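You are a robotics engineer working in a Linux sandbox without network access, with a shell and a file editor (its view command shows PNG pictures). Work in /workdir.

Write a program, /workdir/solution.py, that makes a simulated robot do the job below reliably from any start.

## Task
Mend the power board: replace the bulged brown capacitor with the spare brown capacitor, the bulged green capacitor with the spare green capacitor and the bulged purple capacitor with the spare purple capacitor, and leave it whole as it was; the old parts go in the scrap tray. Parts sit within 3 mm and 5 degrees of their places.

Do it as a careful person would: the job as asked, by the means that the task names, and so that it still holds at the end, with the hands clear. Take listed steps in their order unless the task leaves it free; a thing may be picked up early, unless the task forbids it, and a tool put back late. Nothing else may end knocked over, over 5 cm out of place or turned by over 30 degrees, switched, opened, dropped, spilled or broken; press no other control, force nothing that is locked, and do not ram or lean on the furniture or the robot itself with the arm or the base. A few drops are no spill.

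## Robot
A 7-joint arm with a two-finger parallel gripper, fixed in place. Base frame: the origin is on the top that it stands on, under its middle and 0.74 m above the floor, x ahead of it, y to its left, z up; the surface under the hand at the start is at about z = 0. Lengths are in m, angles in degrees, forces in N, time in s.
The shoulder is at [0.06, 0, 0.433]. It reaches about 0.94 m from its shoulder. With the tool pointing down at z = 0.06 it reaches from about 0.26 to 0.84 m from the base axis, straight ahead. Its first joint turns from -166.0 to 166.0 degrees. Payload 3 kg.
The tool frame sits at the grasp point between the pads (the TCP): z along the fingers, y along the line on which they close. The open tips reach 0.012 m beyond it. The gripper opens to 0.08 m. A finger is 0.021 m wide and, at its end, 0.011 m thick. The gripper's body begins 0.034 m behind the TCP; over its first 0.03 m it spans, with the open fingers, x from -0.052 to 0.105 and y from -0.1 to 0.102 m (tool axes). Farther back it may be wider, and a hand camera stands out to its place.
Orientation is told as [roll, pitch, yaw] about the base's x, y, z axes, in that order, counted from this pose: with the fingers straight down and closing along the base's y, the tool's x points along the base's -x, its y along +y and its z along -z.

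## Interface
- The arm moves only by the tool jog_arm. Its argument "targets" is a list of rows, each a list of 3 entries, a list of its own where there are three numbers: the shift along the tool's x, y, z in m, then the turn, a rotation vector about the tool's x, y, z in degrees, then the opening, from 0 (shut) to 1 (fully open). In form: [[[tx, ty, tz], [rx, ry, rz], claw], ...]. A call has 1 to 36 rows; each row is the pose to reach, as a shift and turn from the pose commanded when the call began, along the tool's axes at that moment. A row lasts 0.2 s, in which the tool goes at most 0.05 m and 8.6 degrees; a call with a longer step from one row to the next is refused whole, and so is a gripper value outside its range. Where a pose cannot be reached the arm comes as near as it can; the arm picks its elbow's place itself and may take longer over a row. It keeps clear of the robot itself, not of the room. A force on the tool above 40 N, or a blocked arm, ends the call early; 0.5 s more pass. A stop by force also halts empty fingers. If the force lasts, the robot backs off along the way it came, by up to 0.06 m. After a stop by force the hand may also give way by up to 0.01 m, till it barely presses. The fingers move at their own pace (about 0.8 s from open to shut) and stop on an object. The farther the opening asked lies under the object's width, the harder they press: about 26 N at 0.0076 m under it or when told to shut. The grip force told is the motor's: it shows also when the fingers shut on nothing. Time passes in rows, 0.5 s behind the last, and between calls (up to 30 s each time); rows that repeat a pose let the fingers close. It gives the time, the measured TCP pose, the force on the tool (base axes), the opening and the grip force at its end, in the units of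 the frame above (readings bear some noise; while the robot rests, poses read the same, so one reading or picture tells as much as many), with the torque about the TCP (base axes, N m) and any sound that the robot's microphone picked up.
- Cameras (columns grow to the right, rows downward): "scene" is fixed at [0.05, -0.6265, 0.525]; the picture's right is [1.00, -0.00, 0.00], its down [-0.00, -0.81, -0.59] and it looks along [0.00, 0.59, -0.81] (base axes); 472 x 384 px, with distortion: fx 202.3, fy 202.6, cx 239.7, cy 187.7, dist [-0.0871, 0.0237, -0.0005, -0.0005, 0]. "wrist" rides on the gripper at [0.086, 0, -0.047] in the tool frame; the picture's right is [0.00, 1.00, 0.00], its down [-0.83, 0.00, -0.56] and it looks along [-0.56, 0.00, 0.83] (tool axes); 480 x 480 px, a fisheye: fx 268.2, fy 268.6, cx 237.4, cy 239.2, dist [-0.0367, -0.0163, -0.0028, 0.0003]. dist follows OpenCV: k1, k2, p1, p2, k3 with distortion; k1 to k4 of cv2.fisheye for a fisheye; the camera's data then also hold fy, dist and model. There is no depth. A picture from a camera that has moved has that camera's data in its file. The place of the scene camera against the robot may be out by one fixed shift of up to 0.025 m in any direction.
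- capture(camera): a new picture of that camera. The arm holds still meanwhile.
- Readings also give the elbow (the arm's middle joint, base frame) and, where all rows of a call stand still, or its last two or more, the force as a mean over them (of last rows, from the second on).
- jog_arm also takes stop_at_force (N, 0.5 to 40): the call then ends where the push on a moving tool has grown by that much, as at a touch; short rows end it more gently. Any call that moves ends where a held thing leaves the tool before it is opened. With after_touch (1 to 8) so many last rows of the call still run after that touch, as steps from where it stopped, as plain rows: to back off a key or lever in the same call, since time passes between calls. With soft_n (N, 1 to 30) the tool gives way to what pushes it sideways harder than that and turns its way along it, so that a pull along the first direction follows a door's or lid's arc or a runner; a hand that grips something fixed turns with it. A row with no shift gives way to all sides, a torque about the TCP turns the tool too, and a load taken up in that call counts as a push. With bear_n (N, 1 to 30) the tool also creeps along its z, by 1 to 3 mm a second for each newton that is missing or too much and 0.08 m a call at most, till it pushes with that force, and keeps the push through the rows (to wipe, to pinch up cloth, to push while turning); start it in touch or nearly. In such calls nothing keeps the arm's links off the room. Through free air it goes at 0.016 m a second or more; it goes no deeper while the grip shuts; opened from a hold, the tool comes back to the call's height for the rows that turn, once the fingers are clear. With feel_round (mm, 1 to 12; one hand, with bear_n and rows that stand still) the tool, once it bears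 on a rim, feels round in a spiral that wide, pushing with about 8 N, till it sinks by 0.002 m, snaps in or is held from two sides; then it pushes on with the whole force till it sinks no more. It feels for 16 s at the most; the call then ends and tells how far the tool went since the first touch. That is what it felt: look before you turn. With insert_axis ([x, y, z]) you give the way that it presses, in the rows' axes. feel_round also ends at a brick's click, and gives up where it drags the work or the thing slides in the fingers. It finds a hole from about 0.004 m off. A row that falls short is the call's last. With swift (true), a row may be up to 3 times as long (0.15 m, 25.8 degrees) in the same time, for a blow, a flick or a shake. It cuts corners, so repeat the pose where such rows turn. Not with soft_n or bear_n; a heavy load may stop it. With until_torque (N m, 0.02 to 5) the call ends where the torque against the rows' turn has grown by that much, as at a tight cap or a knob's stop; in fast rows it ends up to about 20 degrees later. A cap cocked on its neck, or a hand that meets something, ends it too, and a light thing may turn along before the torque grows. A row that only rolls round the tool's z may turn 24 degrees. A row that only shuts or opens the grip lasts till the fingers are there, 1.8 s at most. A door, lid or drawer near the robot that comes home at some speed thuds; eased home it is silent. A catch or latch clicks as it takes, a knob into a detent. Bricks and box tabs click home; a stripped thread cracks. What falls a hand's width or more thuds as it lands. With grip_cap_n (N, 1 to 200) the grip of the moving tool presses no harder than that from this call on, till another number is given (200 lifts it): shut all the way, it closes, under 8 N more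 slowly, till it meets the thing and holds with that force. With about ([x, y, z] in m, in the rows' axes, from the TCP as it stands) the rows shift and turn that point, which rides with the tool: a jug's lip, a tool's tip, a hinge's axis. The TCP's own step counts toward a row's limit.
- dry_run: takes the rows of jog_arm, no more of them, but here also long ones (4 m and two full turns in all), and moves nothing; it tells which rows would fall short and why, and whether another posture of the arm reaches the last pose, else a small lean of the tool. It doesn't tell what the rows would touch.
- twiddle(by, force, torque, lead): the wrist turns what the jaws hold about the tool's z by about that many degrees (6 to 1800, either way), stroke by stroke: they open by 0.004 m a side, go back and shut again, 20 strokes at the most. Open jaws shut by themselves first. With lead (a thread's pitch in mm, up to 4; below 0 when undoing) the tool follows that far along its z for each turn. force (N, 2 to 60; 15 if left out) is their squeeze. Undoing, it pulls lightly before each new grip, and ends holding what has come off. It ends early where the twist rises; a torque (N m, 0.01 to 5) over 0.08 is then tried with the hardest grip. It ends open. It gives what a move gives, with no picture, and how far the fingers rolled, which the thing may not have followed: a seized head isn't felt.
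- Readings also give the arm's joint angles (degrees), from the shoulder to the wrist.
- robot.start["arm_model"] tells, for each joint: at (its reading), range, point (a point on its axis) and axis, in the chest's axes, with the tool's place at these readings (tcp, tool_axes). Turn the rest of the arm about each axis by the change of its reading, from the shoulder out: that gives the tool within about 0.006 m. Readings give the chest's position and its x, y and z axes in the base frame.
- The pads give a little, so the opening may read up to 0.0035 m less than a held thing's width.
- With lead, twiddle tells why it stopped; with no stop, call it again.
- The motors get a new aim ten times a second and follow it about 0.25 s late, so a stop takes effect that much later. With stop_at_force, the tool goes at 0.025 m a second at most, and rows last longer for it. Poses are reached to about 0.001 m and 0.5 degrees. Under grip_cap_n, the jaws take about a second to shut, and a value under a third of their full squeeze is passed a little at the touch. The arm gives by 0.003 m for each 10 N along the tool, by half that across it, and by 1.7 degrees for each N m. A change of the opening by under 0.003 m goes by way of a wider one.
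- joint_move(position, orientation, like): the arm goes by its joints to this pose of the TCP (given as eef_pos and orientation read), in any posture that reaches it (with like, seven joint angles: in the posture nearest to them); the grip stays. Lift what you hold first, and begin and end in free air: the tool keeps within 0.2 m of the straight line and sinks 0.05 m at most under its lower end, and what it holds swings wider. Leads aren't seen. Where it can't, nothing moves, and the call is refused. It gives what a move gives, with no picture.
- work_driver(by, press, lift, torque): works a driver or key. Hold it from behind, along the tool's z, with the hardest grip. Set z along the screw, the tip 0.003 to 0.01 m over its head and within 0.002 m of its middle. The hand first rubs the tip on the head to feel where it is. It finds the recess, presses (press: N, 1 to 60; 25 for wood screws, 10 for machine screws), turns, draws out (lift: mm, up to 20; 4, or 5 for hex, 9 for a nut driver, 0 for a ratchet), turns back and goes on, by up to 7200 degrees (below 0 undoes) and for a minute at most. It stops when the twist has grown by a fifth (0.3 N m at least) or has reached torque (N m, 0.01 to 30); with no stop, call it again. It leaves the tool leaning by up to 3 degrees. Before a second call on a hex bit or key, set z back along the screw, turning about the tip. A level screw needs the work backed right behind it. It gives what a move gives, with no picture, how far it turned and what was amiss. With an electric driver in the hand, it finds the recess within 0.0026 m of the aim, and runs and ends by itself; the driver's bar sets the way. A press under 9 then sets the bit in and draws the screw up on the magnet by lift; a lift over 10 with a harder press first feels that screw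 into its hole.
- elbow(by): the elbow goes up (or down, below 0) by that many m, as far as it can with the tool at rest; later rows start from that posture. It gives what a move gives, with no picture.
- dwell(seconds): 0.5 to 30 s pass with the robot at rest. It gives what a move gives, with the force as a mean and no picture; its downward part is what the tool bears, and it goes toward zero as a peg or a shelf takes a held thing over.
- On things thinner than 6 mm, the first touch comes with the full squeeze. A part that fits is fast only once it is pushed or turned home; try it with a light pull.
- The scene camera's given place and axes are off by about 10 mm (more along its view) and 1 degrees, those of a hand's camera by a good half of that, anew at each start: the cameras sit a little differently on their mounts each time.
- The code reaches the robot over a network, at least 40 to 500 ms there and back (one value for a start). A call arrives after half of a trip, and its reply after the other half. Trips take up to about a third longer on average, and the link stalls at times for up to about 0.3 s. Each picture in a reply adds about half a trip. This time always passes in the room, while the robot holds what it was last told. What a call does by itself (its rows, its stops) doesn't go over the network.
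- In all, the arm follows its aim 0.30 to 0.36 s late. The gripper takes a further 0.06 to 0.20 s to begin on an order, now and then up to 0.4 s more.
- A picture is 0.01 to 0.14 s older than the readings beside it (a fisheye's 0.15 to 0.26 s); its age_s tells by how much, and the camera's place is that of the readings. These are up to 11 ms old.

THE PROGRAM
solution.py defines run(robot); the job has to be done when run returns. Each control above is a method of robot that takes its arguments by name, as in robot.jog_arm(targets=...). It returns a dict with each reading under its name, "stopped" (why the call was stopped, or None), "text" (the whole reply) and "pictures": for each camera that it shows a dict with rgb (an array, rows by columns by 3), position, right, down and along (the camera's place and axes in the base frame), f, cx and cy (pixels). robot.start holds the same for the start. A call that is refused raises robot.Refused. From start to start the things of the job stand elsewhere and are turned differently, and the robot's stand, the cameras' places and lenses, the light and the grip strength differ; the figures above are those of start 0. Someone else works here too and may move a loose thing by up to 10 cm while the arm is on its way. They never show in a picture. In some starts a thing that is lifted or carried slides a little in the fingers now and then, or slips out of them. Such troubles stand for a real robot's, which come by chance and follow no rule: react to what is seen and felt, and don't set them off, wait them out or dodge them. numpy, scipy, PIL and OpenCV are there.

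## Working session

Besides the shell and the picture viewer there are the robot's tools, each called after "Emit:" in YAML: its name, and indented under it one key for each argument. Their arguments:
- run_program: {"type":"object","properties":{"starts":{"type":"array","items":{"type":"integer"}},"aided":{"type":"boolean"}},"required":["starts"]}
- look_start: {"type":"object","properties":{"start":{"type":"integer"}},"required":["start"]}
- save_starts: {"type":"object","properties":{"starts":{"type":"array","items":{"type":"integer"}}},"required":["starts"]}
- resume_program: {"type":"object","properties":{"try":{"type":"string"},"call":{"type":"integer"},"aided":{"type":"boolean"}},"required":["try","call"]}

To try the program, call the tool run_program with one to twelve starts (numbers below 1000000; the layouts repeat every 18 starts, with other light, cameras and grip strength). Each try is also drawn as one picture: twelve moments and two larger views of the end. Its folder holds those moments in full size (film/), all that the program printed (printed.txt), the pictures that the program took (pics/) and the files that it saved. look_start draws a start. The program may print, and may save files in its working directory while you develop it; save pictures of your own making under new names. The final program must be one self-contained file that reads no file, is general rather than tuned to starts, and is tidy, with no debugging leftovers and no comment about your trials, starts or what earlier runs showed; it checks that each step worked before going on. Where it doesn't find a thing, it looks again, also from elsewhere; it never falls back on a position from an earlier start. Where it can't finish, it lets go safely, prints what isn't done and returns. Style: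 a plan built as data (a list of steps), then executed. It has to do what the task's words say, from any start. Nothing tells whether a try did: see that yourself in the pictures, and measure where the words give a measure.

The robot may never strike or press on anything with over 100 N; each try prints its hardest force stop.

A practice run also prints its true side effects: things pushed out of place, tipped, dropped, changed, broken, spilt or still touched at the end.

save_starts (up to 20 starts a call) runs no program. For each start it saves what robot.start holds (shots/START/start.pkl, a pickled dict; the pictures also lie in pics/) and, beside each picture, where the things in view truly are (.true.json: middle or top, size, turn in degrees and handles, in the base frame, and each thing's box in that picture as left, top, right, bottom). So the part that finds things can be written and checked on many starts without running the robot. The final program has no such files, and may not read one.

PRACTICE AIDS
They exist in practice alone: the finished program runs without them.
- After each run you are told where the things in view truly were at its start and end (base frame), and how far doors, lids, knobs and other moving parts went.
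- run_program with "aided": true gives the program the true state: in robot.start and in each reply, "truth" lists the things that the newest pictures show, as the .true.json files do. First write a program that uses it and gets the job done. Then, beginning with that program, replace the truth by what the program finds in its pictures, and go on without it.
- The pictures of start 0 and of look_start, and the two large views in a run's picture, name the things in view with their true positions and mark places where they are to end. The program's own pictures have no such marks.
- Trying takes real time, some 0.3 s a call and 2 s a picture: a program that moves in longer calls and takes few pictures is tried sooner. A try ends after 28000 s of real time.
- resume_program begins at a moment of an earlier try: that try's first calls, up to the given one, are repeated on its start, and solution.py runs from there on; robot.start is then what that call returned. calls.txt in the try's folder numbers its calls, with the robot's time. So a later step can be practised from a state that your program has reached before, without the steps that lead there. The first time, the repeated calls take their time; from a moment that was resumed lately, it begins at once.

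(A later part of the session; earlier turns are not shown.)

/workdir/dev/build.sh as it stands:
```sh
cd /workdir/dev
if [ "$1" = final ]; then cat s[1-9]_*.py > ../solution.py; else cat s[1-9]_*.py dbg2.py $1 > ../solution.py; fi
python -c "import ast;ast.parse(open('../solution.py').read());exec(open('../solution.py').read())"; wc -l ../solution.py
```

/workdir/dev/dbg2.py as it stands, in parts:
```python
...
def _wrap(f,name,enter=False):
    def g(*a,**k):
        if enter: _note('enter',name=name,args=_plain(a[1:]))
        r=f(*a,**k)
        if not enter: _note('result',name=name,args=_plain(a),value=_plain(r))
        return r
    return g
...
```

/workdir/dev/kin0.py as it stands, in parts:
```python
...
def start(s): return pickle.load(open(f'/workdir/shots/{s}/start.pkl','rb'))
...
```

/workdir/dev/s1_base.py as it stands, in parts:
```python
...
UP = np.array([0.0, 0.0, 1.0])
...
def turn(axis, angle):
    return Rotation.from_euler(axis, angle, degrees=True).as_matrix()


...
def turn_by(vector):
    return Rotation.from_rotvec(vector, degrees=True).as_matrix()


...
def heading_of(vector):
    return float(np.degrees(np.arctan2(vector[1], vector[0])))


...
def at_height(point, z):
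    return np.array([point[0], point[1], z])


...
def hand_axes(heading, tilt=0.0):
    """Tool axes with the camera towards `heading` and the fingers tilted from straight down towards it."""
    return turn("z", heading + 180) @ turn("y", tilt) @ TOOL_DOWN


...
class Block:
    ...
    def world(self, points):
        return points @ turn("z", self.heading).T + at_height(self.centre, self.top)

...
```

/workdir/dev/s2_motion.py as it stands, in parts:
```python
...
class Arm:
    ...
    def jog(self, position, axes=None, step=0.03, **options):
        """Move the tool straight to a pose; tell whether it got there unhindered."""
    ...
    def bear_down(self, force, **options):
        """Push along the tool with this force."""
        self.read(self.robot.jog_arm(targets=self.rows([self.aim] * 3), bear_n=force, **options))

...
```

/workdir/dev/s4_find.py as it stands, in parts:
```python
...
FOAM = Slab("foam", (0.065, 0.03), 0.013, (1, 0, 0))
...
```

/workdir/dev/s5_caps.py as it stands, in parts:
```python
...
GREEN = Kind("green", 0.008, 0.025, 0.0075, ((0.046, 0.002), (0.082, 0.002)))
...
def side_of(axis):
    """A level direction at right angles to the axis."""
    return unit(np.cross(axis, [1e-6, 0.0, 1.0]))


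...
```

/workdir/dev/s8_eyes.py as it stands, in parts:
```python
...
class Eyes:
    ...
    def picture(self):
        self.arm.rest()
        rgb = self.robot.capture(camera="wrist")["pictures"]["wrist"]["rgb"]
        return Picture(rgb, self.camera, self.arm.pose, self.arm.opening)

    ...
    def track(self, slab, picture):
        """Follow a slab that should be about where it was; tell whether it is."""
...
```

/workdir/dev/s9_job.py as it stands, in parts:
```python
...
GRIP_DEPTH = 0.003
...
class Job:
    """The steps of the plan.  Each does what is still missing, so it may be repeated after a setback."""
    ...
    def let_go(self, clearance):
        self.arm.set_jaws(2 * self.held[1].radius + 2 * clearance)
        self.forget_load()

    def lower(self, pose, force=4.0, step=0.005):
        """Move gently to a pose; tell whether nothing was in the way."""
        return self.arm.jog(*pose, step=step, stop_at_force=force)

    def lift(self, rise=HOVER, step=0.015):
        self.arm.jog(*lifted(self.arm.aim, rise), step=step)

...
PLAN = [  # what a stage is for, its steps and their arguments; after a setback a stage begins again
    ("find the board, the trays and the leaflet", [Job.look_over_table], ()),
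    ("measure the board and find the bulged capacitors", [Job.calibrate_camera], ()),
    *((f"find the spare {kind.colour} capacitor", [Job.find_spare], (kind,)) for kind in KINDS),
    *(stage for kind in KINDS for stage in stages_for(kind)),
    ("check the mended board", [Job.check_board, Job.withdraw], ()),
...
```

```bash
cd /workdir/dev; cat lev.py lev2.py data.py; grep -n "FOAM =\|TRAY =\|BOARD =" s4_find.py; python lev2.py 057 056
```

```text
import glob,pickle,sys,numpy as np
exec(open('s1_base.py').read())
np.set_printoptions(precision=1,suppress=True)
for f in sorted(f for a in sys.argv[1:] for f in glob.glob(f'../runs/{a}_start*/log.pkl')):
    n=int(f.split('start')[1].split('/')[0].split('_')[0])
    if n%18 not in (9,12): continue
    L=pickle.load(open(f,'rb')); out=[]; last=None
    for i,(c,k,o) in enumerate(L):
        if isinstance(o,dict) and 'eef_pos' in o: last=o
        if c=='note' and k.get('name')=='lever_out':
            up=axes_from_angles(last['orientation']); nxt=[o for c,k,o in L[i:i+4] if c=='jog_arm']; z=axes_from_angles(nxt[0]['orientation'])[:,2]
            res=[k['value'][0] for c,k,o in L[i:i+8] if c=='note' and k.get('name')=='track']
            out.append(f"[{i} to {heading_of(-z):.0f} tilt {np.degrees(np.arccos(-z[2])):.0f} F{np.array(nxt[0]['contact_force'])} {'OK' if res and res[0] else 'no' if res else 'slip'}]")
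    print(f.split('/')[2],n%18,*out)
import pickle,sys,glob,numpy as np
np.set_printoptions(precision=1,suppress=True,linewidth=200)
for f in sorted(f for a in sys.argv[1:] for f in glob.glob(f'../runs/{a}*/log.pkl')):
    L=pickle.load(open(f,'rb')); print(f)
    for s,(n,k,o) in enumerate(L):
        if n=='note' and k.get('name')=='lever_out':
            for i in range(s-2,s+8):
                n,k,o=L[i]
                if n=='jog_arm':
                    T={t['name']:(np.array(t['centre'])*1000,t['yaw'],t['tilt']) for t in o['truth'] if t['name'] in('spare green capacitor','spares tray')}
                    print(i,np.array(o['eef_pos'])*1000,np.round(o['orientation']).astype(int),'F',np.array(o['contact_force']),f"op{o['opening']*1000:.1f}",*[f'{a} {b} {c} |' for a,b,c in T.values()],(o['stopped'] or '')[:40])
                elif n=='note' and k.get('name')=='track': print('  track',k['value'][0])
import glob,pickle,os
exec(''.join(open(f'/workdir/dev/{f}').read() for f in sorted(os.listdir('/workdir/dev')) if f[0]=='s' and f[1].isdigit() and f.endswith('.py')))
from view import sheet,log
np.set_printoptions(precision=3,suppress=True,linewidth=170)
def pose_of(o): return np.array(o['eef_pos']),axes_from_angles(o['orientation'])
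class D:
    def __init__(s,n=None,run=None):
        L=log(run or (f'018_start{n}' if n<2 else f'019_start{n}' if n<10 else f'020_start{n}')+'/'); s.L=L; st=s.start=L[0][2]
        s.cam=Camera(st['pictures']['wrist'],pose_of(st)); s.scam=Camera(st['pictures']['scene']); s.scene=Picture(st['pictures']['scene']['rgb'],s.scam)
        s.P={}; s.all=[]; last=st
        for i,(c,k,o) in enumerate(L):
            if c=='T': s.T=o; s.th=k['th']
            elif c=='capture' and 'wrist' in o['pictures']:
                p=Picture(o['pictures']['wrist']['rgb'],s.cam,pose_of(last),last['opening']); p.i=i; p.truth={t['name']:t for t in o.get('truth') or []}; p.raw=o['pictures']['wrist']['rgb']; s.P.setdefault(k.get('name'),[]).append(p); s.all.append(p)
            elif isinstance(o,dict) and 'eef_pos' in o: last=o
def u8(x): return np.clip(x,0,255).astype(np.uint8)
def calibrated(n):
    import pickle
    f=f'/workdir/v/cal{n}.pkl'; d=D(n); S=d.P['survey'][:3]
    if os.path.exists(f): d.cam.offset,d.cam.axes,B=pickle.load(open(f,'rb')); B={k:Block(**v) for k,v in B.items()}
    else:
        b=fit_rim(d.P['board']+S[:2],BOARD,find_slab(S,BOARD),(16,8,3,3),True)[0]; t=fit_rim(S,MAT,find_table(S),(8,3),sides=((1,-1),),count=120)[0]
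        B=dict(board=b,table=t,foam=find_slab(S,FOAM),tray=find_slab(S,TRAY),leaflet=find_leaflet(S,t))
        pickle.dump((d.cam.offset,d.cam.axes,{k:v.__dict__ for k,v in B.items()}),open(f,'wb'))
    d.B=B; return d
def bench_of(d):
    b=Bench(); B=d.B; b.table=B['table']; b.leaflet=B['leaflet']; bd=B['board']
    b.slabs={BOARD:replace(bd,heading=bd.heading+180*(abs(wrap(bd.heading-d.T['dead power board']['yaw']))>90)),FOAM:B['foam'],TRAY:B['tray']}; b.ceiling=None
    for k in KINDS:
        t=d.T[f'spare {k.colour} capacitor']; ax=UP if t['tilt']<45 else level(t['yaw']+90); b.loose[k]=Can(k,np.array(t['centre'])+ax*0.003,ax)
    return b
class Fake:
    def __init__(s,d): s.start=d.start
def shots(run):
    """pictures of a job run by log index"""
    L=log(run); st=L[0][2]; P={}
    for i,(n,k,o) in enumerate(L):
        if n=='capture' and 'pose' in k:
            cam=Camera(st['pictures']['wrist']); cam.offset,cam.axes,cam.gain=k['offset'],k['axes'],k['gain']
            P[i]=(o,cam,k)
    class G:
        ids=list(P); log=L
        def __getitem__(s,i):
            o,cam,k=P[i]; p=Picture(o['pictures']['wrist']['rgb'],cam,k['pose'],k['opening']); p.truth={t['name']:t for t in o.get('truth') or []}; p.i=i; p.opening=k['opening']; return p
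    return G()
def bench_at(L,i):
    """the bench as logged at the last print up to log index i"""
    KK=dict(brown=BROWN,green=GREEN,purple=PURPLE); d=[k['bench'] for n,k,o in L[:i+1] if n=='note' and k.get('bench')][-1]
    b=Bench(); b.ceiling=None; b.table=Block(**d['table']); b.leaflet=Block(**d['leaflet']); b.slabs={s:Block(**d['slabs'][s.shade]) for s in (BOARD,FOAM,TRAY)}
    b.loose={(r,KK[c]):Can(KK[c],v['centre'],v['axis'],v['stripe']) for (r,c),v in d['loose'].items()}; b.emptied={(KK[c],i) for c,i in d['emptied']}
    return b
13:BOARD = Slab("board", (0.0998, 0.0698), 0.0298, (1, 0, -1), glossy=True)
14:FOAM = Slab("foam", (0.065, 0.03), 0.013, (1, 0, 0))
15:TRAY = Slab("tray", (0.075, 0.055), 0.028, (1, -1, 0))
../runs/056_start4005/log.pkl
202 [576.7  41.2  25. ] [ 0  0 82] F [-0.2 -0.5  0.1] op24.0 [576.  40.  22.] -63.0 1 | [607.   6.   6.] 2.0 0 | 
203 [576.8  41.3  25.1] [ 0  0 82] F [0.3 0.2 0.3] op14.9 [577.  40.  23.] -60.0 0 | [608.   6.   7.] 2.0 0 | 
205 [582.   41.   31.1] [22  0 82] F [0.4 0.7 1.4] op14.6 [581.  40.  28.] -62.0 22 | [609.   5.   6.] 2.0 0 | stopped in row 7: the force on the tool 
206 [581.9  41.2  52.7] [22  0 82] F [ 0.3 -0.3 -0.5] op14.6 [581.  40.  50.] -62.0 22 | [609.   5.   7.] 2.0 0 | 
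  track True
211 [577.4  41.1  70.1] [ 0  0 82] F [ 0.5  0.9 -0.5] op14.6 [577.  40.  67.] -60.0 0 | [609.   5.   7.] 2.0 0 | 
../runs/056_start4008/log.pkl
211 [ 382.1 -327.1   25. ] [ 0  0 35] F [-0.2 -0.2  0. ] op23.6 [ 382. -328.   23.] -107.0 5 | [ 395. -390.    6.] -45.0 0 | 
212 [ 381.  -327.5   24.9] [ 0  0 35] F [ 0.8 -0.3  0. ] op14.7 [ 381. -328.   23.] -109.0 0 | [ 393. -389.    6.] -44.0 0 | 
214 [ 386.  -331.8   31.8] [25  0 35] F [ 1.7 -0.6  0.7] op14.6 [ 385. -331.   28.] -106.0 25 | [ 395. -388.    6.] -44.0 0 | 
215 [ 385.2 -332.4   53.5] [25  0 35] F [ 0.1 -0.5 -0.1] op14.6 [ 384. -331.   50.] -106.0 25 | [ 394. -388.    7.] -44.0 0 | 
  track True
220 [ 381.6 -327.3   69.7] [ 0  0 35] F [-0.2  0.  -1.1] op14.6 [ 381. -327.   66.] -104.0 1 | [ 394. -388.    7.] -44.0 0 | 
../runs/056_start4023/log.pkl
201 [576.2  40.3  25.2] [ 0  0 82] F [-0.1 -0.2 -0.3] op24.0 [576.  40.  23.] -70.0 1 | [607.   6.   7.] 2.0 0 | 
202 [576.1  40.3  25.1] [ 0  0 82] F [ 1.2  0.2 -0.2] op15.4 [576.  40.  23.] -70.0 1 | [607.   6.   7.] 2.0 0 | 
204 [585.8  39.6  35.6] [23  0 81] F [-0.5  0.1  7.5] op15.4 [584.  40.  30.] -70.0 21 | [610.   6.  10.] 1.0 3 | 
205 [583.3  39.2  53.2] [25  0 81] F [ 0.1  0.  -0.3] op15.2 [581.  40.  47.] -70.0 24 | [606.   7.  21.] 4.0 11 | 
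  track False
210 [583.8  39.3  33. ] [24  0 81] F [-0.6  1.1  0.3] op15.2 [581.  40.  27.] -69.0 24 | [609.   7.   7.] 3.0 1 | 
263 [580.9  41.3  25.2] [ 0  0 82] F [-0.2 -0.4 -0.2] op24.1 [581.  41.  24.] -64.0 6 | [611.   7.   7.] 2.0 0 | 
264 [580.8  41.3  25.1] [ 0  0 82] F [-0.6 -0.2 -0.1] op15.1 [581.  41.  24.] -64.0 3 | [612.   6.   7.] 1.0 0 | 
266 [590.   40.6  34.3] [24  0 82] F [ 0.9 -1.   4.4] op14.8 [588.  41.  30.] -61.0 23 | [614.   6.   9.] 1.0 2 | 
267 [587.6  40.5  54.1] [25  0 82] F [ 0.1 -1.3  0.9] op14.9 [586.  41.  49.] -61.0 24 | [613.   6.   7.] 2.0 0 | 
  track True
272 [581.2  41.8  70. ] [ 0  0 82] F [-0.3 -0.2  0.7] op14.9 [581.  42.  65.] -59.0 3 | [613.   6.   7.] 2.0 0 | 
../runs/056_start4026/log.pkl
213 [ 381.9 -326.1   25. ] [ 0  0 35] F [ 0.2  0.8 -0.1] op23.8 [ 382. -328.   23.] -107.0 5 | [ 395. -390.    7.] -45.0 0 | 
214 [ 381.8 -326.1   25. ] [ 0  0 35] F [0.9 0.2 0.6] op14.8 [ 381. -327.   23.] -105.0 0 | [ 394. -388.    7.] -44.0 0 | 
216 [ 385.4 -332.1   31.7] [25  0 35] F [ 1.1 -0.7 -0.3] op14.9 [ 384. -332.   29.] -106.0 25 | [ 395. -389.    6.] -42.0 0 | 
217 [ 385.6 -332.2   54.4] [25  0 35] F [ 0.7 -0.5  0.5] op14.9 [ 384. -332.   52.] -105.0 25 | [ 395. -389.    7.] -42.0 0 | 
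  track True
222 [ 381.3 -327.7   70. ] [ 0  0 35] F [-1.2  0.1 -0.7] op14.9 [ 380. -329.   67.] -103.0 1 | [ 395. -389.    7.] -42.0 0 | 
../runs/057_start4041/log.pkl
202 [577.   39.9  35.4] [ 0  0 91] F [-0.9 -1.1  0.9] op23.9 [576.  40.  23.] -70.0 1 | [607.   6.   7.] 2.0 0 | 
203 [576.7  38.9  35.9] [ 0  0 91] F [-0.8  0.2 -0.2] op14.7 [577.  40.  23.] -70.0 1 | [607.   5.   7.] 1.0 0 | 
205 [590.   42.3  35.8] [32  0 91] F [1.8 1.4 0.8] op14.9 [584.  43.  25.] -70.0 30 | [607.   7.   7.] 0.0 0 | 
206 [589.   40.2  57.7] [33  0 91] F [-0.1  0.3 -0.5] op14.5 [582.  41.  47.] -69.0 32 | [605.   6.   7.] 1.0 1 | 
  track True
211 [576.6  39.9  79.6] [ 0  0 91] F [ 0.  -0.2 -0.6] op14.5 [577.  41.  66.] -68.0 4 | [605.   6.   7.] 1.0 0 | 
../runs/057_start4044/log.pkl
210 [ 381.5 -327.    25.8] [ 0  0 45] F [ 0.1  0.5 -0.1] op24.0 [ 382. -328.   23.] -107.0 5 | [ 395. -390.    7.] -45.0 0 | 
211 [ 381.3 -327.3   26.6] [ 0  0 45] F [ 0.4 -0.8  2.7] op15.0 [ 381. -327.   23.] -107.0 1 | [ 394. -389.    7.] -45.0 0 | 
213 [ 386.8 -332.7   32.7] [25  0 45] F [-0.6 -1.3  0.4] op14.9 [ 384. -331.   26.] -104.0 24 | [ 395. -389.    7.] -44.0 1 | 
214 [ 386.5 -332.7   53.8] [26  0 45] F [-0.9 -0.2 -0.5] op14.9 [ 384. -331.   47.] -104.0 25 | [ 400. -385.   19.] -38.0 10 | 
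  track False
219 [ 386.8 -332.5   33.7] [26  0 45] F [-1.6  0.8  7. ] op14.9 [ 384. -331.   27.] -104.0 26 | [ 399. -389.    7.] -38.0 0 | 
../runs/057_start4059/log.pkl
203 [575.8  40.5  35.1] [ 0  0 92] F [ 0.4 -0.7  0. ] op24.1 [576.  41.  23.] -70.0 1 | [607.   6.   7.] 2.0 0 | 
204 [575.7  40.6  35.1] [ 0  0 92] F [-0.6  0.9  0.7] op15.0 [576.  40.  23.] -70.0 1 | [607.   6.   7.] 2.0 0 | 
206 [591.1  41.3  36. ] [33  0 92] F [1.  0.2 1.3] op16.4 [586.  41.  26.] -68.0 26 | [611.   5.   8.] 2.0 1 | 
207 [590.1  40.7  58.1] [33  0 92] F [ 0.9 -0.3 -1.3] op15.0 [584.  40.  48.] -67.0 32 | [608.   7.  23.] 7.0 13 | 
  track False
212 [590.   40.8  36.5] [33  0 92] F [-0.3 -0.4  0.1] op15.0 [583.  40.  26.] -67.0 32 | [610.   7.   7.] 5.0 1 | 
270 [575.5  41.   34.6] [ 0  0 95] F [-0.2  0.6 -0.1] op23.9 [576.  40.  25.] -62.0 4 | [609.   6.   7.] 4.0 0 | 
271 [575.4  41.   34.5] [ 0  0 95] F [-0.4 -0.3 -0.8] op15.0 [575.  40.  25.] -62.0 4 | [609.   6.   7.] 5.0 0 | 
273 [589.3  43.1  37.1] [32  0 95] F [ 0.  -0.4  2.4] op14.9 [585.  42.  29.] -63.0 32 | [610.   7.  10.] 4.0 3 | 
274 [588.6  42.7  58.5] [33  0 95] F [-0.5  0.   0.4] op15.0 [584.  41.  50.] -63.0 33 | [610.   7.   7.] 4.0 0 | 
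  track True
279 [575.3  41.   80. ] [ 0  0 95] F [0.2 0.5 0.1] op15.0 [575.  40.  71.] -62.0 5 | [610.   7.   7.] 4.0 0 | 
../runs/057_start4062/log.pkl
242 [ 382.1 -327.6   24.9] [ 0  0 45] F [ 0.9 -0.7  0.1] op24.0 [ 382. -328.   23.] -107.0 5 | [ 395. -390.    6.] -45.0 0 | 
243 [ 381.6 -326.6   25.2] [ 0  0 45] F [0.8 0.4 0.6] op15.3 [ 381. -327.   23.] -106.0 2 | [ 394. -389.    7.] -44.0 1 | 
245 [ 386.7 -332.9   32.5] [26  0 45] F [ 0.3 -0.4  1. ] op14.8 [ 384. -331.   26.] -105.0 24 | [ 395. -389.    7.] -42.0 0 | 
246 [ 386.7 -332.5   54.2] [26  0 45] F [-0.4 -0.3 -1. ] op14.8 [ 384. -331.   47.] -105.0 25 | [ 398. -386.   19.] -38.0 10 | 
  track False
251 [ 386.7 -332.4   34.3] [26  0 45] F [-1.   1.7 11.3] op14.9 [ 383. -331.   28.] -105.0 26 | [ 400. -386.    7.] -43.0 0 | 
../runs/057_start4080/log.pkl
211 [ 381.  -327.5   25.4] [ 0  0 46] F [ 0.2  0.5 -0.7] op23.8 [ 382. -328.   23.] -107.0 5 | [ 395. -390.    7.] -45.0 0 | 
212 [ 381.  -327.5   25.4] [ 0  0 46] F [-0.4  0.4  0.2] op15.1 [ 381. -327.   23.] -107.0 0 | [ 394. -389.    7.] -45.0 0 | 
214 [ 386.5 -332.6   33. ] [25  0 46] F [-0.6 -0.3  1.9] op15.0 [ 384. -331.   26.] -105.0 24 | [ 395. -389.    7.] -42.0 1 | 
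215 [ 385.8 -331.6   54.3] [26  0 46] F [-0.1  0.3 -1.2] op15.0 [ 383. -330.   47.] -105.0 25 | [ 398. -385.   19.] -39.0 10 | 
  track False
220 [ 386.3 -332.3   34.4] [26  0 46] F [-1.6  2.   8.4] op15.0 [ 384. -330.   28.] -105.0 26 | [ 399. -386.    7.] -42.0 0 | 
../runs/057_start4098/log.pkl
212 [ 381.6 -327.    25.3] [ 0  0 45] F [ 0.1 -0.3  0.5] op23.9 [ 382. -328.   23.] -107.0 5 | [ 395. -390.    7.] -45.0 0 | 
213 [ 381.5 -327.    25.1] [ 0  0 45] F [-0.3 -1.3 -0.8] op15.4 [ 381. -327.   23.] -107.0 1 | [ 394. -389.    7.] -45.0 0 | 
215 [ 387.3 -332.6   33. ] [25  0 45] F [-0.5 -1.1  2.5] op15.4 [ 385. -331.   27.] -106.0 24 | [ 395. -389.    7.] -43.0 1 | 
216 [ 387.  -331.6   54.7] [26  0 45] F [-0.3  0.2  0.6] op15.3 [ 384. -330.   48.] -106.0 25 | [ 394. -389.    7.] -43.0 0 | 
  track True
221 [ 382.2 -327.    69.7] [ 0  0 45] F [ 1.3  0.2 -0.3] op15.3 [ 382. -328.   63.] -104.0 1 | [ 394. -389.    7.] -43.0 0 | 
../runs/057_start4116/log.pkl
213 [ 381.6 -327.5   25.4] [ 0  0 46] F [0.6 0.2 0. ] op24.0 [ 382. -328.   23.] -107.0 5 | [ 395. -390.    7.] -45.0 0 | 
214 [ 381.6 -327.4   25.3] [ 0  0 46] F [0.  1.7 0.5] op15.4 [ 382. -327.   23.] -106.0 1 | [ 394. -389.    7.] -45.0 0 | 
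216 [ 386.  -332.    32.8] [26  0 46] F [-0.4 -0.2  0.2] op15.4 [ 385. -331.   30.] -109.0 26 | [ 395. -391.    7.] -44.0 0 | 
217 [ 386.5 -332.4   54.3] [26  0 46] F [0.1 0.1 0.3] op15.4 [ 386. -332.   52.] -109.0 26 | [ 395. -391.    7.] -44.0 0 | 
  track True
222 [ 380.9 -327.3   69.6] [ 0  0 46] F [ 0.3  0.  -0.2] op15.4 [ 381. -327.   67.] -106.0 0 | [ 395. -391.    7.] -44.0 0 | 
../runs/057_start4134/log.pkl
213 [ 381.3 -327.4   26.1] [ 0  0 46] F [ 0.2 -0.6  0.4] op24.2 [ 382. -328.   23.] -107.0 5 | [ 395. -390.    7.] -45.0 0 | 
214 [ 381.3 -327.4   26.6] [ 0  0 46] F [ 0.4 -0.4  2.1] op15.1 [ 381. -327.   23.] -106.0 1 | [ 394. -389.    7.] -45.0 0 | 
216 [ 386.3 -332.3   32.6] [25  0 46] F [0.1 0.3 1.9] op15.6 [ 384. -331.   26.] -106.0 24 | [ 394. -389.    7.] -44.0 0 | 
217 [ 386.3 -332.3   54.9] [26  0 46] F [0.3 1.2 1.3] op15.2 [ 384. -330.   49.] -106.0 25 | [ 394. -389.    7.] -44.0 0 | 
  track True
222 [ 380.7 -326.7   70. ] [ 0  0 46] F [ 0.3 -0.6 -0.6] op15.2 [ 381. -327.   63.] -103.0 1 | [ 394. -389.    7.] -44.0 0 | 
```

```bash
cd /workdir/dev; mkdir -p ../v/bak057; cp s[1-9]_*.py ../v/bak057/; cat > x9.py <<'EOF'
def _lg(self, can, along):
    foam=self.bench.slabs[FOAM]; foot, radius = at_height(can.centre, FOAM.top), can.kind.radius
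    mid=foam.world(np.zeros(3))-foot
    lengthwise=along*np.sign(along@mid); inward=side_of(along)*np.sign(side_of(along)@mid)
    first=[0,25][int(np.asarray(self.robot.start['pictures']['wrist']['rgb'],np.int64).sum())%2]
    for phi in (0,25,12):
        towards=inward*np.cos(np.radians(phi))+lengthwise*np.sin(np.radians(phi))
        for side in (90,270):
            position, axes = foot + (can.kind.length-GRIP_DEPTH) * UP, hand_axes(heading_of(towards) + side)
            pivot, tilting = foot + towards * radius, turn_by(np.cross(UP, towards) * 33)
            yield (20*(phi!=first), (position, axes), (pivot + tilting @ (position - pivot), tilting @ axes))
Job.lever_grasps=_lg
PLAN[:]=PLAN[:5]+[("take green",[_wrap(Job.take_spare,'take_spare',True)],(GREEN,))]
TRIES=2
EOF
sh build.sh x9.py
```

```text
2090 ../solution.py
```

Emit:
run_program:
  starts: [4149,4152,4167,4170,4188,4206,4224,4242]
  aided: true

```text
start 4149: the program ran to its end; ended at 132 s after 92 calls; force stops 0; side effects: rc new green is still touched; rc spares does not stay where it was left; picture: runs/058_start4149/film.png
truly, at the start (base frame, m): dead power board middle [0.3, 0.088, 0.031], turned -4.0 degrees; spare brown capacitor middle [0.506, 0.004, 0.009], turned -36.0 degrees; spare green capacitor middle [0.576, 0.041, 0.023], turned -70.0 degrees; spare purple capacitor middle [0.457, -0.017, 0.006], turned -90.0 degrees; bulged brown capacitor middle [0.267, 0.054, 0.045], turned -4.0 degrees; bulged green capacitor middle [0.346, 0.086, 0.041], turned -4.0 degrees; bulged purple capacitor middle [0.377, 0.046, 0.039], turned -4.0 degrees; scrap top [0.525, 0.175, 0.004], turned 0.0 degrees; spares tray middle [0.607, 0.006, 0.007], turned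 2.0 degrees
truly, at the end (base frame, m): dead power board middle [0.3, 0.088, 0.031], turned -4.0 degrees; spare brown capacitor middle [0.506, 0.004, 0.009], turned -36.0 degrees; spare green capacitor middle [0.574, 0.041, 0.064], turned -73.0 degrees; spare purple capacitor middle [0.457, -0.017, 0.006], turned -90.0 degrees; bulged brown capacitor middle [0.267, 0.054, 0.045], turned -4.0 degrees; bulged green capacitor middle [0.346, 0.086, 0.041], turned -4.0 degrees; scrap top [0.525, 0.175, 0.004], turned 0.0 degrees; spares tray middle [0.594, 0.002, 0.045], turned -11.0 degrees; scrap tray middle [0.525, 0.175, 0.014], turned 0.0 degrees; dust blower middle [0.735, 0.313, 0.059], turned -180.0 degrees; repair leaflet middle [0.481, 0.37, 0.133], turned -5.0 degrees; swab tube middle [0.805, 0.313, 0.047], turned 0.0 degrees; dusting brush middle [0.73, 0.383, 0.065], turned 180.0 degrees; yellow screen cloth middle [0.949, 0.051, 0.019]; screen spray middle [0.8, 0.383, 0.062], turned 0.0 degrees
6 of 6 cpu 9 MB 255 []

start 4152: the program ran to its end; ended at 153 s after 130 calls; force stops 0; side effects: rc new green is still touched; picture: runs/058_start4152/film.png
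truly, at the start (base frame, m): dead power board middle [0.276, -0.156, 0.031], turned -77.0 degrees; spare brown capacitor middle [0.419, -0.527, 0.009], turned 133.0 degrees; spare green capacitor middle [0.382, -0.328, 0.023], turned -107.0 degrees; spare purple capacitor middle [0.43, -0.353, 0.006], turned -4.0 degrees; bulged brown capacitor middle [0.234, -0.135, 0.045], turned -77.0 degrees; bulged green capacitor middle [0.289, -0.2, 0.041], turned -77.0 degrees; bulged purple capacitor middle [0.259, -0.242, 0.039], turned -77.0 degrees; scrap top [0.517, -0.274, 0.004], turned -32.0 degrees; spares tray middle [0.395, -0.39, 0.007], turned -45.0 degrees
truly, at the end (base frame, m): dead power board middle [0.276, -0.156, 0.031], turned -77.0 degrees; spare brown capacitor middle [0.419, -0.527, 0.009], turned 133.0 degrees; spare green capacitor middle [0.389, -0.302, 0.053], turned 83.0 degrees; spare purple capacitor middle [0.43, -0.353, 0.006], turned -4.0 degrees; bulged green capacitor middle [0.289, -0.2, 0.041], turned -77.0 degrees; bulged purple capacitor middle [0.259, -0.242, 0.039], turned -77.0 degrees; scrap top [0.517, -0.274, 0.004], turned -32.0 degrees; spares tray middle [0.366, -0.39, 0.007], turned -64.0 degrees; scrap tray middle [0.517, -0.274, 0.014], turned -32.0 degrees; repair leaflet middle [0.618, -0.059, 0.133], turned -53.0 degrees; dust blower middle [0.741, -0.298, 0.059], turned 135.0 degrees; dusting brush middle [0.787, -0.245, 0.065], turned 135.0 degrees; swab tube middle [0.791, -0.348, 0.047], turned -45.0 degrees; screen spray middle [0.837, -0.295, 0.062], turned -45.0 degrees
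6 of 6 cpu 12 MB 256 ['the spare green capacitor does not come out of the foam']

start 4167: the program ran to its end; ended at 107 s after 92 calls; force stops 0; side effects: rc new green is still touched; picture: runs/058_start4167/film.png
truly, at the start (base frame, m): dead power board middle [0.3, 0.088, 0.031], turned -4.0 degrees; spare brown capacitor middle [0.506, 0.004, 0.009], turned -36.0 degrees; spare green capacitor middle [0.576, 0.04, 0.023], turned -70.0 degrees; spare purple capacitor middle [0.457, -0.018, 0.006], turned -90.0 degrees; bulged brown capacitor middle [0.268, 0.054, 0.045], turned -4.0 degrees; bulged green capacitor middle [0.346, 0.086, 0.041], turned -4.0 degrees; bulged purple capacitor middle [0.377, 0.046, 0.039], turned -4.0 degrees; scrap top [0.525, 0.175, 0.004], turned 0.0 degrees; spares tray middle [0.607, 0.006, 0.007], turned 2.0 degrees
truly, at the end (base frame, m): dead power board middle [0.3, 0.088, 0.031], turned -4.0 degrees; spare brown capacitor middle [0.506, 0.004, 0.009], turned -36.0 degrees; spare green capacitor middle [0.575, 0.039, 0.069], turned -58.0 degrees; spare purple capacitor middle [0.457, -0.018, 0.006], turned -90.0 degrees; bulged brown capacitor middle [0.268, 0.054, 0.045], turned -4.0 degrees; bulged green capacitor middle [0.346, 0.086, 0.041], turned -4.0 degrees; scrap top [0.525, 0.175, 0.004], turned 0.0 degrees; spares tray middle [0.602, 0.003, 0.007], turned 1.0 degrees; scrap tray middle [0.525, 0.175, 0.014], turned 0.0 degrees; dust blower middle [0.735, 0.313, 0.059], turned 180.0 degrees; repair leaflet middle [0.481, 0.37, 0.133], turned -5.0 degrees; yellow screen cloth middle [0.949, 0.051, 0.019]; screen spray middle [0.8, 0.383, 0.062], turned 0.0 degrees
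6 of 6 cpu 10 MB 254 []

start 4170: the program ran to its end; ended at 151 s after 127 calls; force stops 0; side effects: rc new green is still touched; picture: runs/058_start4170/film.png
truly, at the start (base frame, m): dead power board middle [0.276, -0.156, 0.031], turned -77.0 degrees; spare brown capacitor middle [0.419, -0.527, 0.009], turned 133.0 degrees; spare green capacitor middle [0.382, -0.328, 0.023], turned -107.0 degrees; spare purple capacitor middle [0.43, -0.353, 0.006], turned -4.0 degrees; bulged brown capacitor middle [0.234, -0.135, 0.045], turned -77.0 degrees; bulged green capacitor middle [0.289, -0.2, 0.041], turned -77.0 degrees; bulged purple capacitor middle [0.259, -0.242, 0.039], turned -77.0 degrees; scrap top [0.517, -0.274, 0.004], turned -32.0 degrees; spares tray middle [0.395, -0.39, 0.007], turned -45.0 degrees; scrap tray middle [0.517, -0.274, 0.014], turned -32.0 degrees
truly, at the end (base frame, m): dead power board middle [0.276, -0.156, 0.031], turned -77.0 degrees; spare brown capacitor middle [0.419, -0.527, 0.009], turned 133.0 degrees; spare green capacitor middle [0.398, -0.319, 0.053], turned -47.0 degrees; spare purple capacitor middle [0.43, -0.353, 0.006], turned -4.0 degrees; bulged brown capacitor middle [0.234, -0.135, 0.045], turned -77.0 degrees; bulged green capacitor middle [0.289, -0.2, 0.041], turned -77.0 degrees; bulged purple capacitor middle [0.259, -0.242, 0.039], turned -77.0 degrees; spares tray middle [0.395, -0.393, 0.007], turned -44.0 degrees; scrap tray middle [0.517, -0.274, 0.014], turned -32.0 degrees; repair leaflet middle [0.618, -0.059, 0.133], turned -53.0 degrees; dust blower middle [0.741, -0.298, 0.059], turned 135.0 degrees; swab tube middle [0.791, -0.348, 0.047], turned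 -45.0 degrees; dusting brush middle [0.787, -0.245, 0.065], turned 135.0 degrees; orange plug middle [0.385, 0.079, 0.009], turned -45.0 degrees; red plug middle [0.36, 0.104, 0.009], turned -45.0 degrees; screen spray middle [0.837, -0.295, 0.062], turned -45.0 degrees
6 of 6 cpu 12 MB 255 ['the spare green capacitor does not come out of the foam']

start 4188: the program ran to its end; ended at 145 s after 128 calls; force stops 0; side effects: rc new green is still touched; picture: runs/058_start4188/film.png
truly, at the start (base frame, m): dead power board middle [0.276, -0.156, 0.031], turned -77.0 degrees; spare brown capacitor middle [0.419, -0.527, 0.009], turned 133.0 degrees; spare green capacitor middle [0.382, -0.328, 0.023], turned -107.0 degrees; spare purple capacitor middle [0.43, -0.353, 0.006], turned -4.0 degrees; bulged brown capacitor middle [0.234, -0.135, 0.045], turned -77.0 degrees; bulged green capacitor middle [0.289, -0.2, 0.041], turned -77.0 degrees; bulged purple capacitor middle [0.259, -0.242, 0.039], turned -77.0 degrees; scrap top [0.517, -0.274, 0.004], turned -32.0 degrees; scrap tray middle [0.517, -0.274, 0.014], turned -32.0 degrees; spares tray middle [0.395, -0.39, 0.007], turned -45.0 degrees; repair leaflet middle [0.618, -0.059, 0.133], turned -53.0 degrees; dust blower middle [0.741, -0.298, 0.059], turned 135.0 degrees; orange plug middle [0.385, 0.079, 0.009], turned -45.0 degrees; dusting brush middle [0.787, -0.245, 0.065], turned 135.0 degrees; swab tube middle [0.791, -0.348, 0.047], turned -45.0 degrees
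truly, at the end (base frame, m): dead power board middle [0.276, -0.156, 0.031], turned -77.0 degrees; spare brown capacitor middle [0.419, -0.527, 0.009], turned 133.0 degrees; spare green capacitor middle [0.414, -0.282, 0.054], turned -128.0 degrees; spare purple capacitor middle [0.43, -0.353, 0.006], turned -4.0 degrees; bulged brown capacitor middle [0.234, -0.135, 0.045], turned -77.0 degrees; bulged green capacitor middle [0.289, -0.2, 0.041], turned -77.0 degrees; bulged purple capacitor middle [0.259, -0.242, 0.039], turned -77.0 degrees; scrap top [0.517, -0.274, 0.004], turned -32.0 degrees; scrap tray middle [0.517, -0.274, 0.014], turned -32.0 degrees; spares tray middle [0.396, -0.393, 0.007], turned -45.0 degrees; repair leaflet middle [0.618, -0.059, 0.133], turned -53.0 degrees; dust blower middle [0.741, -0.298, 0.059], turned 135.0 degrees; orange plug middle [0.385, 0.079, 0.009], turned -45.0 degrees; dusting brush middle [0.787, -0.245, 0.065], turned 135.0 degrees; red plug middle [0.36, 0.104, 0.009], turned -45.0 degrees; swab tube middle [0.791, -0.348, 0.047], turned -45.0 degrees
6 of 6 cpu 11 MB 255 ['the spare green capacitor does not come out of the foam']

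start 4206: the program ran to its end; ended at 187 s after 128 calls; force stops 0; side effects: rc new green is still touched; picture: runs/058_start4206/film.png
truly, at the start (base frame, m): dead power board middle [0.276, -0.156, 0.031], turned -77.0 degrees; spare brown capacitor middle [0.419, -0.527, 0.009], turned 133.0 degrees; spare green capacitor middle [0.382, -0.328, 0.023], turned -107.0 degrees; spare purple capacitor middle [0.43, -0.353, 0.006], turned -4.0 degrees; bulged brown capacitor middle [0.234, -0.135, 0.045], turned -77.0 degrees; bulged green capacitor middle [0.289, -0.2, 0.041], turned -77.0 degrees; bulged purple capacitor middle [0.259, -0.242, 0.039], turned -77.0 degrees; scrap top [0.517, -0.274, 0.004], turned -32.0 degrees; spares tray middle [0.395, -0.39, 0.007], turned -45.0 degrees; scrap tray middle [0.517, -0.274, 0.014], turned -32.0 degrees
truly, at the end (base frame, m): dead power board middle [0.276, -0.156, 0.031], turned -77.0 degrees; spare brown capacitor middle [0.419, -0.527, 0.009], turned 133.0 degrees; spare green capacitor middle [0.389, -0.307, 0.053], turned 82.0 degrees; spare purple capacitor middle [0.43, -0.353, 0.006], turned -4.0 degrees; bulged brown capacitor middle [0.234, -0.135, 0.045], turned -77.0 degrees; bulged green capacitor middle [0.289, -0.2, 0.041], turned -77.0 degrees; bulged purple capacitor middle [0.259, -0.242, 0.039], turned -77.0 degrees; spares tray middle [0.366, -0.391, 0.007], turned -66.0 degrees; scrap tray middle [0.517, -0.274, 0.014], turned -32.0 degrees; repair leaflet middle [0.618, -0.059, 0.133], turned -53.0 degrees; dust blower middle [0.741, -0.298, 0.059], turned 135.0 degrees; dusting brush middle [0.787, -0.245, 0.065], turned 135.0 degrees; swab tube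 middle [0.791, -0.348, 0.047], turned -45.0 degrees; screen spray middle [0.837, -0.295, 0.062], turned -45.0 degrees
6 of 6 cpu 13 MB 255 ['the spare green capacitor does not come out of the foam']

start 4224: the program ran to its end; ended at 162 s after 133 calls; force stops 0; side effects: none; picture: runs/058_start4224/film.png
truly, at the start (base frame, m): dead power board middle [0.276, -0.156, 0.031], turned -77.0 degrees; spare brown capacitor middle [0.419, -0.527, 0.009], turned 133.0 degrees; spare green capacitor middle [0.382, -0.328, 0.023], turned -107.0 degrees; spare purple capacitor middle [0.43, -0.353, 0.006], turned -4.0 degrees; bulged brown capacitor middle [0.234, -0.135, 0.045], turned -77.0 degrees; bulged green capacitor middle [0.289, -0.2, 0.041], turned -77.0 degrees; bulged purple capacitor middle [0.259, -0.242, 0.039], turned -77.0 degrees; scrap top [0.517, -0.274, 0.004], turned -32.0 degrees; repair leaflet middle [0.618, -0.059, 0.133], turned -53.0 degrees; orange plug middle [0.385, 0.079, 0.009], turned -45.0 degrees; orange lead middle [0.465, 0.159, 0.006]; red plug middle [0.36, 0.104, 0.009], turned -45.0 degrees; red lead middle [0.44, 0.184, 0.006]; purple plug middle [0.335, 0.129, 0.009], turned -45.0 degrees; purple lead middle [0.415, 0.209, 0.006]; pink plug middle [0.31, 0.153, 0.009], turned -45.0 degrees
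truly, at the end (base frame, m): dead power board middle [0.276, -0.156, 0.031], turned -77.0 degrees; spare brown capacitor middle [0.419, -0.527, 0.009], turned 133.0 degrees; spare green capacitor middle [0.389, -0.312, 0.008], turned -130.0 degrees; spare purple capacitor middle [0.429, -0.353, 0.006], turned 5.0 degrees; bulged brown capacitor middle [0.234, -0.135, 0.045], turned -77.0 degrees; bulged green capacitor middle [0.289, -0.2, 0.041], turned -77.0 degrees; bulged purple capacitor middle [0.259, -0.242, 0.039], turned -77.0 degrees; scrap top [0.517, -0.274, 0.004], turned -32.0 degrees; spares tray middle [0.4, -0.389, 0.007], turned -39.0 degrees; scrap tray middle [0.517, -0.274, 0.014], turned -32.0 degrees; repair leaflet middle [0.618, -0.059, 0.133], turned -53.0 degrees; dust blower middle [0.741, -0.298, 0.059], turned 135.0 degrees; orange plug middle [0.385, 0.079, 0.009], turned -45.0 degrees; dusting brush middle [0.787, -0.245, 0.065], turned 135.0 degrees; swab tube middle [0.791, -0.348, 0.047], turned -45.0 degrees; red plug middle [0.36, 0.104, 0.009], turned -45.0 degrees
5 of 6 cpu 14 MB 256 ['the spare green capacitor does not come out of the foam', 'the spare green capacitor could not be grasped', 'Not done: take green']

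start 4242: the program ran to its end; ended at 209 s after 171 calls; force stops 1, the hardest at 40 N; side effects: rc new green is still touched; picture: runs/058_start4242/film.png
truly, at the start (base frame, m): dead power board middle [0.276, -0.156, 0.031], turned -77.0 degrees; spare brown capacitor middle [0.419, -0.527, 0.009], turned 133.0 degrees; spare green capacitor middle [0.382, -0.328, 0.023], turned -107.0 degrees; spare purple capacitor middle [0.43, -0.353, 0.006], turned -4.0 degrees; bulged brown capacitor middle [0.234, -0.135, 0.045], turned -77.0 degrees; bulged green capacitor middle [0.289, -0.2, 0.041], turned -77.0 degrees; bulged purple capacitor middle [0.259, -0.242, 0.039], turned -77.0 degrees; scrap top [0.517, -0.274, 0.004], turned -32.0 degrees; repair leaflet middle [0.618, -0.059, 0.133], turned -53.0 degrees; scrap tray middle [0.517, -0.274, 0.014], turned -32.0 degrees; spares tray middle [0.395, -0.39, 0.007], turned -45.0 degrees; dust blower middle [0.741, -0.298, 0.059], turned 135.0 degrees; orange plug middle [0.385, 0.079, 0.009], turned -45.0 degrees
truly, at the end (base frame, m): dead power board middle [0.276, -0.156, 0.031], turned -77.0 degrees; spare brown capacitor middle [0.419, -0.527, 0.009], turned 133.0 degrees; spare green capacitor middle [0.396, -0.279, 0.052], turned 60.0 degrees; spare purple capacitor middle [0.43, -0.353, 0.006], turned -4.0 degrees; bulged brown capacitor middle [0.234, -0.135, 0.045], turned -77.0 degrees; bulged green capacitor middle [0.289, -0.2, 0.041], turned -77.0 degrees; bulged purple capacitor middle [0.259, -0.242, 0.039], turned -77.0 degrees; scrap top [0.517, -0.274, 0.004], turned -32.0 degrees; spares tray middle [0.371, -0.388, 0.007], turned -66.0 degrees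; scrap tray middle [0.517, -0.274, 0.014], turned -32.0 degrees; repair leaflet middle [0.618, -0.059, 0.133], turned -53.0 degrees; dust blower middle [0.741, -0.298, 0.059], turned 135.0 degrees; orange plug middle [0.385, 0.079, 0.009], turned -45.0 degrees; dusting brush middle [0.787, -0.245, 0.065], turned 135.0 degrees; red plug middle [0.36, 0.104, 0.009], turned -45.0 degrees; swab tube middle [0.791, -0.348, 0.047], turned -45.0 degrees
6 of 6 cpu 22 MB 261 ['the spare green capacitor does not come out of the foam']
```

```bash
cd /workdir/dev; python lev2.py 058_start4149 058_start4167 058_start4170; python tr.py ../runs/058_start4149/ 150 400 | tail -14; sed -n 1,100p s4_find.py
```

```text
../runs/058_start4149/log.pkl
155 [576.4  40.7  35.6] [0 0 3] F [ 0.2 -0.9 -0.4] op24.3 [576.  41.  23.] -70.0 1 | [607.   6.   7.] 2.0 0 | 
156 [576.4  40.8  35.5] [0 0 3] F [-0.4  0.4 -0.1] op14.6 [576.  41.  23.] -70.0 1 | [607.   6.   7.] 2.0 0 | 
158 [579.2  27.   40.3] [32  0  3] F [ 0.8  1.  11.3] op19.5 [579.  31.  31.] -71.0 13 | [607.  -1.  10.] 0.0 7 | 
159 [578.7  25.7  59.8] [32  0  3] F [-0.6 -2.1  5.5] op15.7 [578.  31.  50.] -70.0 26 | [605.   6.  20.] 0.0 24 | 
  track True
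164 [574.   41.5  75.7] [1 0 3] F [ 0.5 -0.4 -1.9] op14.7 [574.  42.  64.] -73.0 2 | [594.   2.  45.] -11.0 4 | 
../runs/058_start4167/log.pkl
155 [576.1  41.3  34.6] [ 0  0 27] F [0.1 0.4 0.4] op24.1 [576.  40.  23.] -70.0 1 | [607.   6.   7.] 2.0 0 | 
156 [576.1  41.3  34.9] [ 0  0 27] F [0.7 0.1 1.3] op14.8 [576.  41.  23.] -70.0 1 | [607.   6.   7.] 1.0 0 | 
158 [583.7  29.7  39.3] [32  0 27] F [1.9 1.8 6.9] op17.1 [580.  33.  29.] -61.0 25 | [607.   3.   9.] 1.0 4 | 
159 [582.   29.6  57.5] [33  0 27] F [-0.7  0.4  0.3] op15.0 [578.  34.  49.] -57.0 35 | [602.   3.   7.] 1.0 0 | 
  track True
164 [577.   40.5  79.5] [ 0  0 27] F [-0.3  0.2 -0.2] op15.0 [575.  39.  69.] -58.0 17 | [602.   3.   7.] 1.0 0 | 
../runs/058_start4170/log.pkl
163 [ 381.9 -327.    35.2] [  0   0 136] F [-0.7  0.6 -0.3] op24.2 [ 382. -328.   23.] -107.0 5 | [ 395. -390.    7.] -45.0 0 | 
164 [ 381.9 -326.9   35.1] [  0   0 136] F [ 0.1 -0.4 -0.7] op15.1 [ 383. -327.   23.] -108.0 5 | [ 395. -390.    7.] -45.0 0 | 
166 [ 374.  -335.4   40.7] [-32   0 136] F [ 2.8  5.9 14. ] op18.4 [ 377. -333.   32.] -107.0 19 | [ 393. -392.   10.] -46.0 7 | 
167 [ 371.  -337.2   58.7] [-33   0 135] F [-0.8 -0.1  2.8] op15.4 [ 376. -334.   49.] -107.0 30 | [ 396. -390.   19.] -46.0 22 | 
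  track False
172 [ 373.  -335.5   35.8] [-34   0 135] F [-0.9  0.9  3.5] op14.8 [ 378. -332.   26.] -106.0 33 | [ 395. -392.    7.] -45.0 0 | 
152   capture
153     fit_can (can(green [576.2  40.8  26.2] U) 0.655)
154   c85 t118 jog_a  [576.4  39.8  65. ] [0 0 3] F [-0.3  0.5  0. ] op24.3  
155   c86 t121 jog_a {'stop_at_force': 4.0} [576.4  40.7  35.6] [0 0 3] F [ 0.2 -0.9 -0.4] op24.3  
156   c87 t122 jog_a  [576.4  40.8  35.5] [0 0 3] F [-0.4  0.4 -0.1] op14.6  
157 == lever_out (([576.8  27.6  35.8] (3, 3)))
158   c88 t125 jog_a  [579.2  27.   40.3] [32  0  3] F [ 0.8  1.  11.3] op19.5  
159   c89 t128 jog_a  [578.7  25.7  59.8] [32  0  3] F [-0.6 -2.1  5.5] op15.7  
161   capture
162     fit_rim (block([610.    4.7] 0.0) (1, 4))
163     track (True block([608.2   4. ] 2.6))
164   c92 t132 jog_a  [574.   41.5  75.7] [1 0 3] F [ 0.5 -0.4 -1.9] op14.7  
165 >>> Done: take green
# --------------------------------------------------------------------------- finding the large things

@dataclass(frozen=True)
class Slab:
    """A thing with a level, oblong top.  Its rim shows best in the given mix of red, green and blue."""
    shade: str
    half: tuple
    top: float
    mix: tuple
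    glossy: bool = False


BOARD = Slab("board", (0.0998, 0.0698), 0.0298, (1, 0, -1), glossy=True)
FOAM = Slab("foam", (0.065, 0.03), 0.013, (1, 0, 0))
TRAY = Slab("tray", (0.075, 0.055), 0.028, (1, -1, 0))
MAT = Slab("mat", (0.9, 0.33), 0.0, (-1, 0, 1))
LEAFLET_HALF, LEAFLET_HEIGHT = (0.21, 0.097), 0.265
CELL = 0.003


def plan_view(pictures, shade, points):
    """For each point, how many pictures show it in that shade, and how many show it at all."""
    matching, showing = np.zeros((2,) + points.shape[:-1])
    for picture in pictures:
        pixels = picture.pixels(points)
        matching += picture.read(picture.mask(shade), pixels)
        showing += picture.read(picture.clear, pixels)
    return matching, showing


def rim_of(block, sides=((0, 1), (0, -1), (1, 1), (1, -1)), count=30):
    """Points along the sides (axis, sign) of a block's top, and the directions that lead out there."""
    outward = np.repeat([np.eye(3)[axis] * sign for axis, sign in sides], count, axis=0)
    along = np.cross(UP, outward) * np.tile(np.linspace(-0.9, 0.9, count), len(sides))[:, None]
    return block.world((outward + along) * [*block.half, 0]), outward @ turn("z", block.heading).T


def rim_hits(picture, slab, points, outward, reach):
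    """Search across the expected rim for the true one: its pixels, their normals, and which were found."""
    pixels = picture.pixels(points)
    normals = (picture.pixels(points + 1e-3 * np.cross(UP, outward)) - pixels)[:, ::-1] * [1, -1]
    normals *= np.sign((normals * (picture.pixels(points + 1e-3 * outward) - pixels)).sum(1))[:, None]
    normals /= np.linalg.norm(normals, axis=1, keepdims=True) + 1e-12
    steps = np.arange(-reach - 2, reach + 2.01, 0.25)
    lines = pixels[:, None] + normals[:, None] * steps[:, None]

    def beside(image, shift):
        return picture.read(image, lines + shift * normals[:, None])

    contrast = picture.rgb @ np.array(slab.mix, np.float32)
    inside = picture.mask(slab.shade, "glare") if slab.glossy else picture.mask(slab.shade)
    fall = beside(contrast, -1) - beside(contrast, 1)
    fitting = (beside(inside, -3) > 0.5) & (beside(inside, 3.5) < 0.5) & (beside(picture.clear, 5) > 0.99)
    best = np.argmax(fall * fitting * (np.abs(steps) <= reach), axis=1)[:, None]
    peak = np.take_along_axis(fall * fitting, best, 1)
    weight = np.maximum(fall - peak / 2, 0) * (np.abs(steps - steps[best]) <= 2) + 1e-9
    return pixels + normals * np.average(steps * np.ones_like(weight), 1, weight)[:, None], normals, peak[:, 0] > 10


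def fit_rim(pictures, slab, block, reaches=(8, 3), calibrate=False, **rim):
    """Shift and turn a block onto the rim in the pictures, and with `calibrate` the camera on the hand too.

    Returns the block and, for each picture and side, how many points of the rim agree with it."""
    camera = pictures[0].camera
    offset, axes = camera.offset, camera.axes

    def placed(change):
        if calibrate:
            camera.offset, camera.axes = offset + change[4:7] / 1000, axes @ turn_by(change[7:] / 4)
        return replace(block, centre=block.centre[:2] + change[:2] / 1000, heading=block.heading + change[2] / 2)

    def misses(change):
        points = rim_of(placed(change), **rim)[0]
        return np.array([(((picture.pixels(points) - pixels) * normals).sum(1) + np.tanh(change[3])) * found
                         for picture, (pixels, normals, found) in zip(pictures, hits)])

    change = np.zeros(10 if calibrate else 4)
    restraint = np.array([0.02, 0.02, 0.02, 1.5] + [0.03] * 6)[:len(change)]
    for reach in reaches:
        hits = [rim_hits(picture, slab, *rim_of(placed(change), **rim), reach) for picture in pictures]
        change = least_squares(lambda x: np.append(misses(x), x * restraint), change,
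                               loss="soft_l1" if reach > 3 else "cauchy", f_scale=max(reach / 8, 0.3)).x
    agree = (np.abs(misses(change)) < 1) & np.array([found for _, _, found in hits])
    return placed(change), agree.reshape(len(pictures), -1, rim.get("count", 30)).sum(2)


def find_slab(pictures, slab):
    """The slab as a block, from the picture that shows it whole and best; None if none does."""
    found = []
    for picture in pictures:
        mask = cv2.morphologyEx(picture.mask(slab.shade).astype(np.uint8), cv2.MORPH_CLOSE, np.ones((3, 3)))
        mask = cv2.morphologyEx(mask, cv2.MORPH_OPEN, np.ones((3, 3)))
        for contour in cv2.findContours(mask, cv2.RETR_EXTERNAL, cv2.CHAIN_APPROX_NONE)[0]:
            outline = picture.on_plane(contour[:, 0].astype(float), slab.top)[:, :2].astype(np.float32)
            centre, size, heading = cv2.minAreaRect(outline)
            misfit = np.abs(np.sort(size)[::-1] / 2 / slab.half - 1).max()
            if misfit < 0.2 and cv2.contourArea(outline) > 0.7 * size[0] * size[1]:
                block = Block(np.array(centre), heading + 90 * (size[0] < size[1]), slab.half, slab.top)
                points, outward = rim_of(block)
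                around = (points + 0.035 * outward) * [1, 1, 0]
```

```bash
cd /workdir/dev; cat > x9.py <<'EOF'
def _lg(self, can, along):
    foot = at_height(can.centre, FOAM.top)
    sign=[1,-1][int(np.asarray(self.robot.start['pictures']['wrist']['rgb'],np.int64).sum())%2]
    for heading in range(0,360,30):
        position, axes = foot + (can.kind.length-GRIP_DEPTH-0.003) * UP, hand_axes(heading)
        yield (0, (position, axes), (position, turn('z',sign*70) @ axes))
def _lo(self, tilted):
    arm, name, upright = self.arm, self.held, self.arm.aim
    arm.bear_down(10)
    arm.jog(arm.aim[0], tilted[1], bear_n=10)
    self.lift(0.018, step=0.002)
    ok=self.eyes.track(FOAM, self.eyes.picture())
    self.lower(tilted)
    self.let_go(0.004)
Job.lever_grasps=_lg
Job.lever_out=_wrap(_lo,'lever_out',True)
PLAN[:]=PLAN[:5]+[("take green",[_wrap(Job.take_spare,'take_spare',True)],(GREEN,))]
TRIES=2
EOF
sh build.sh x9.py
```

```text
2094 ../solution.py
```

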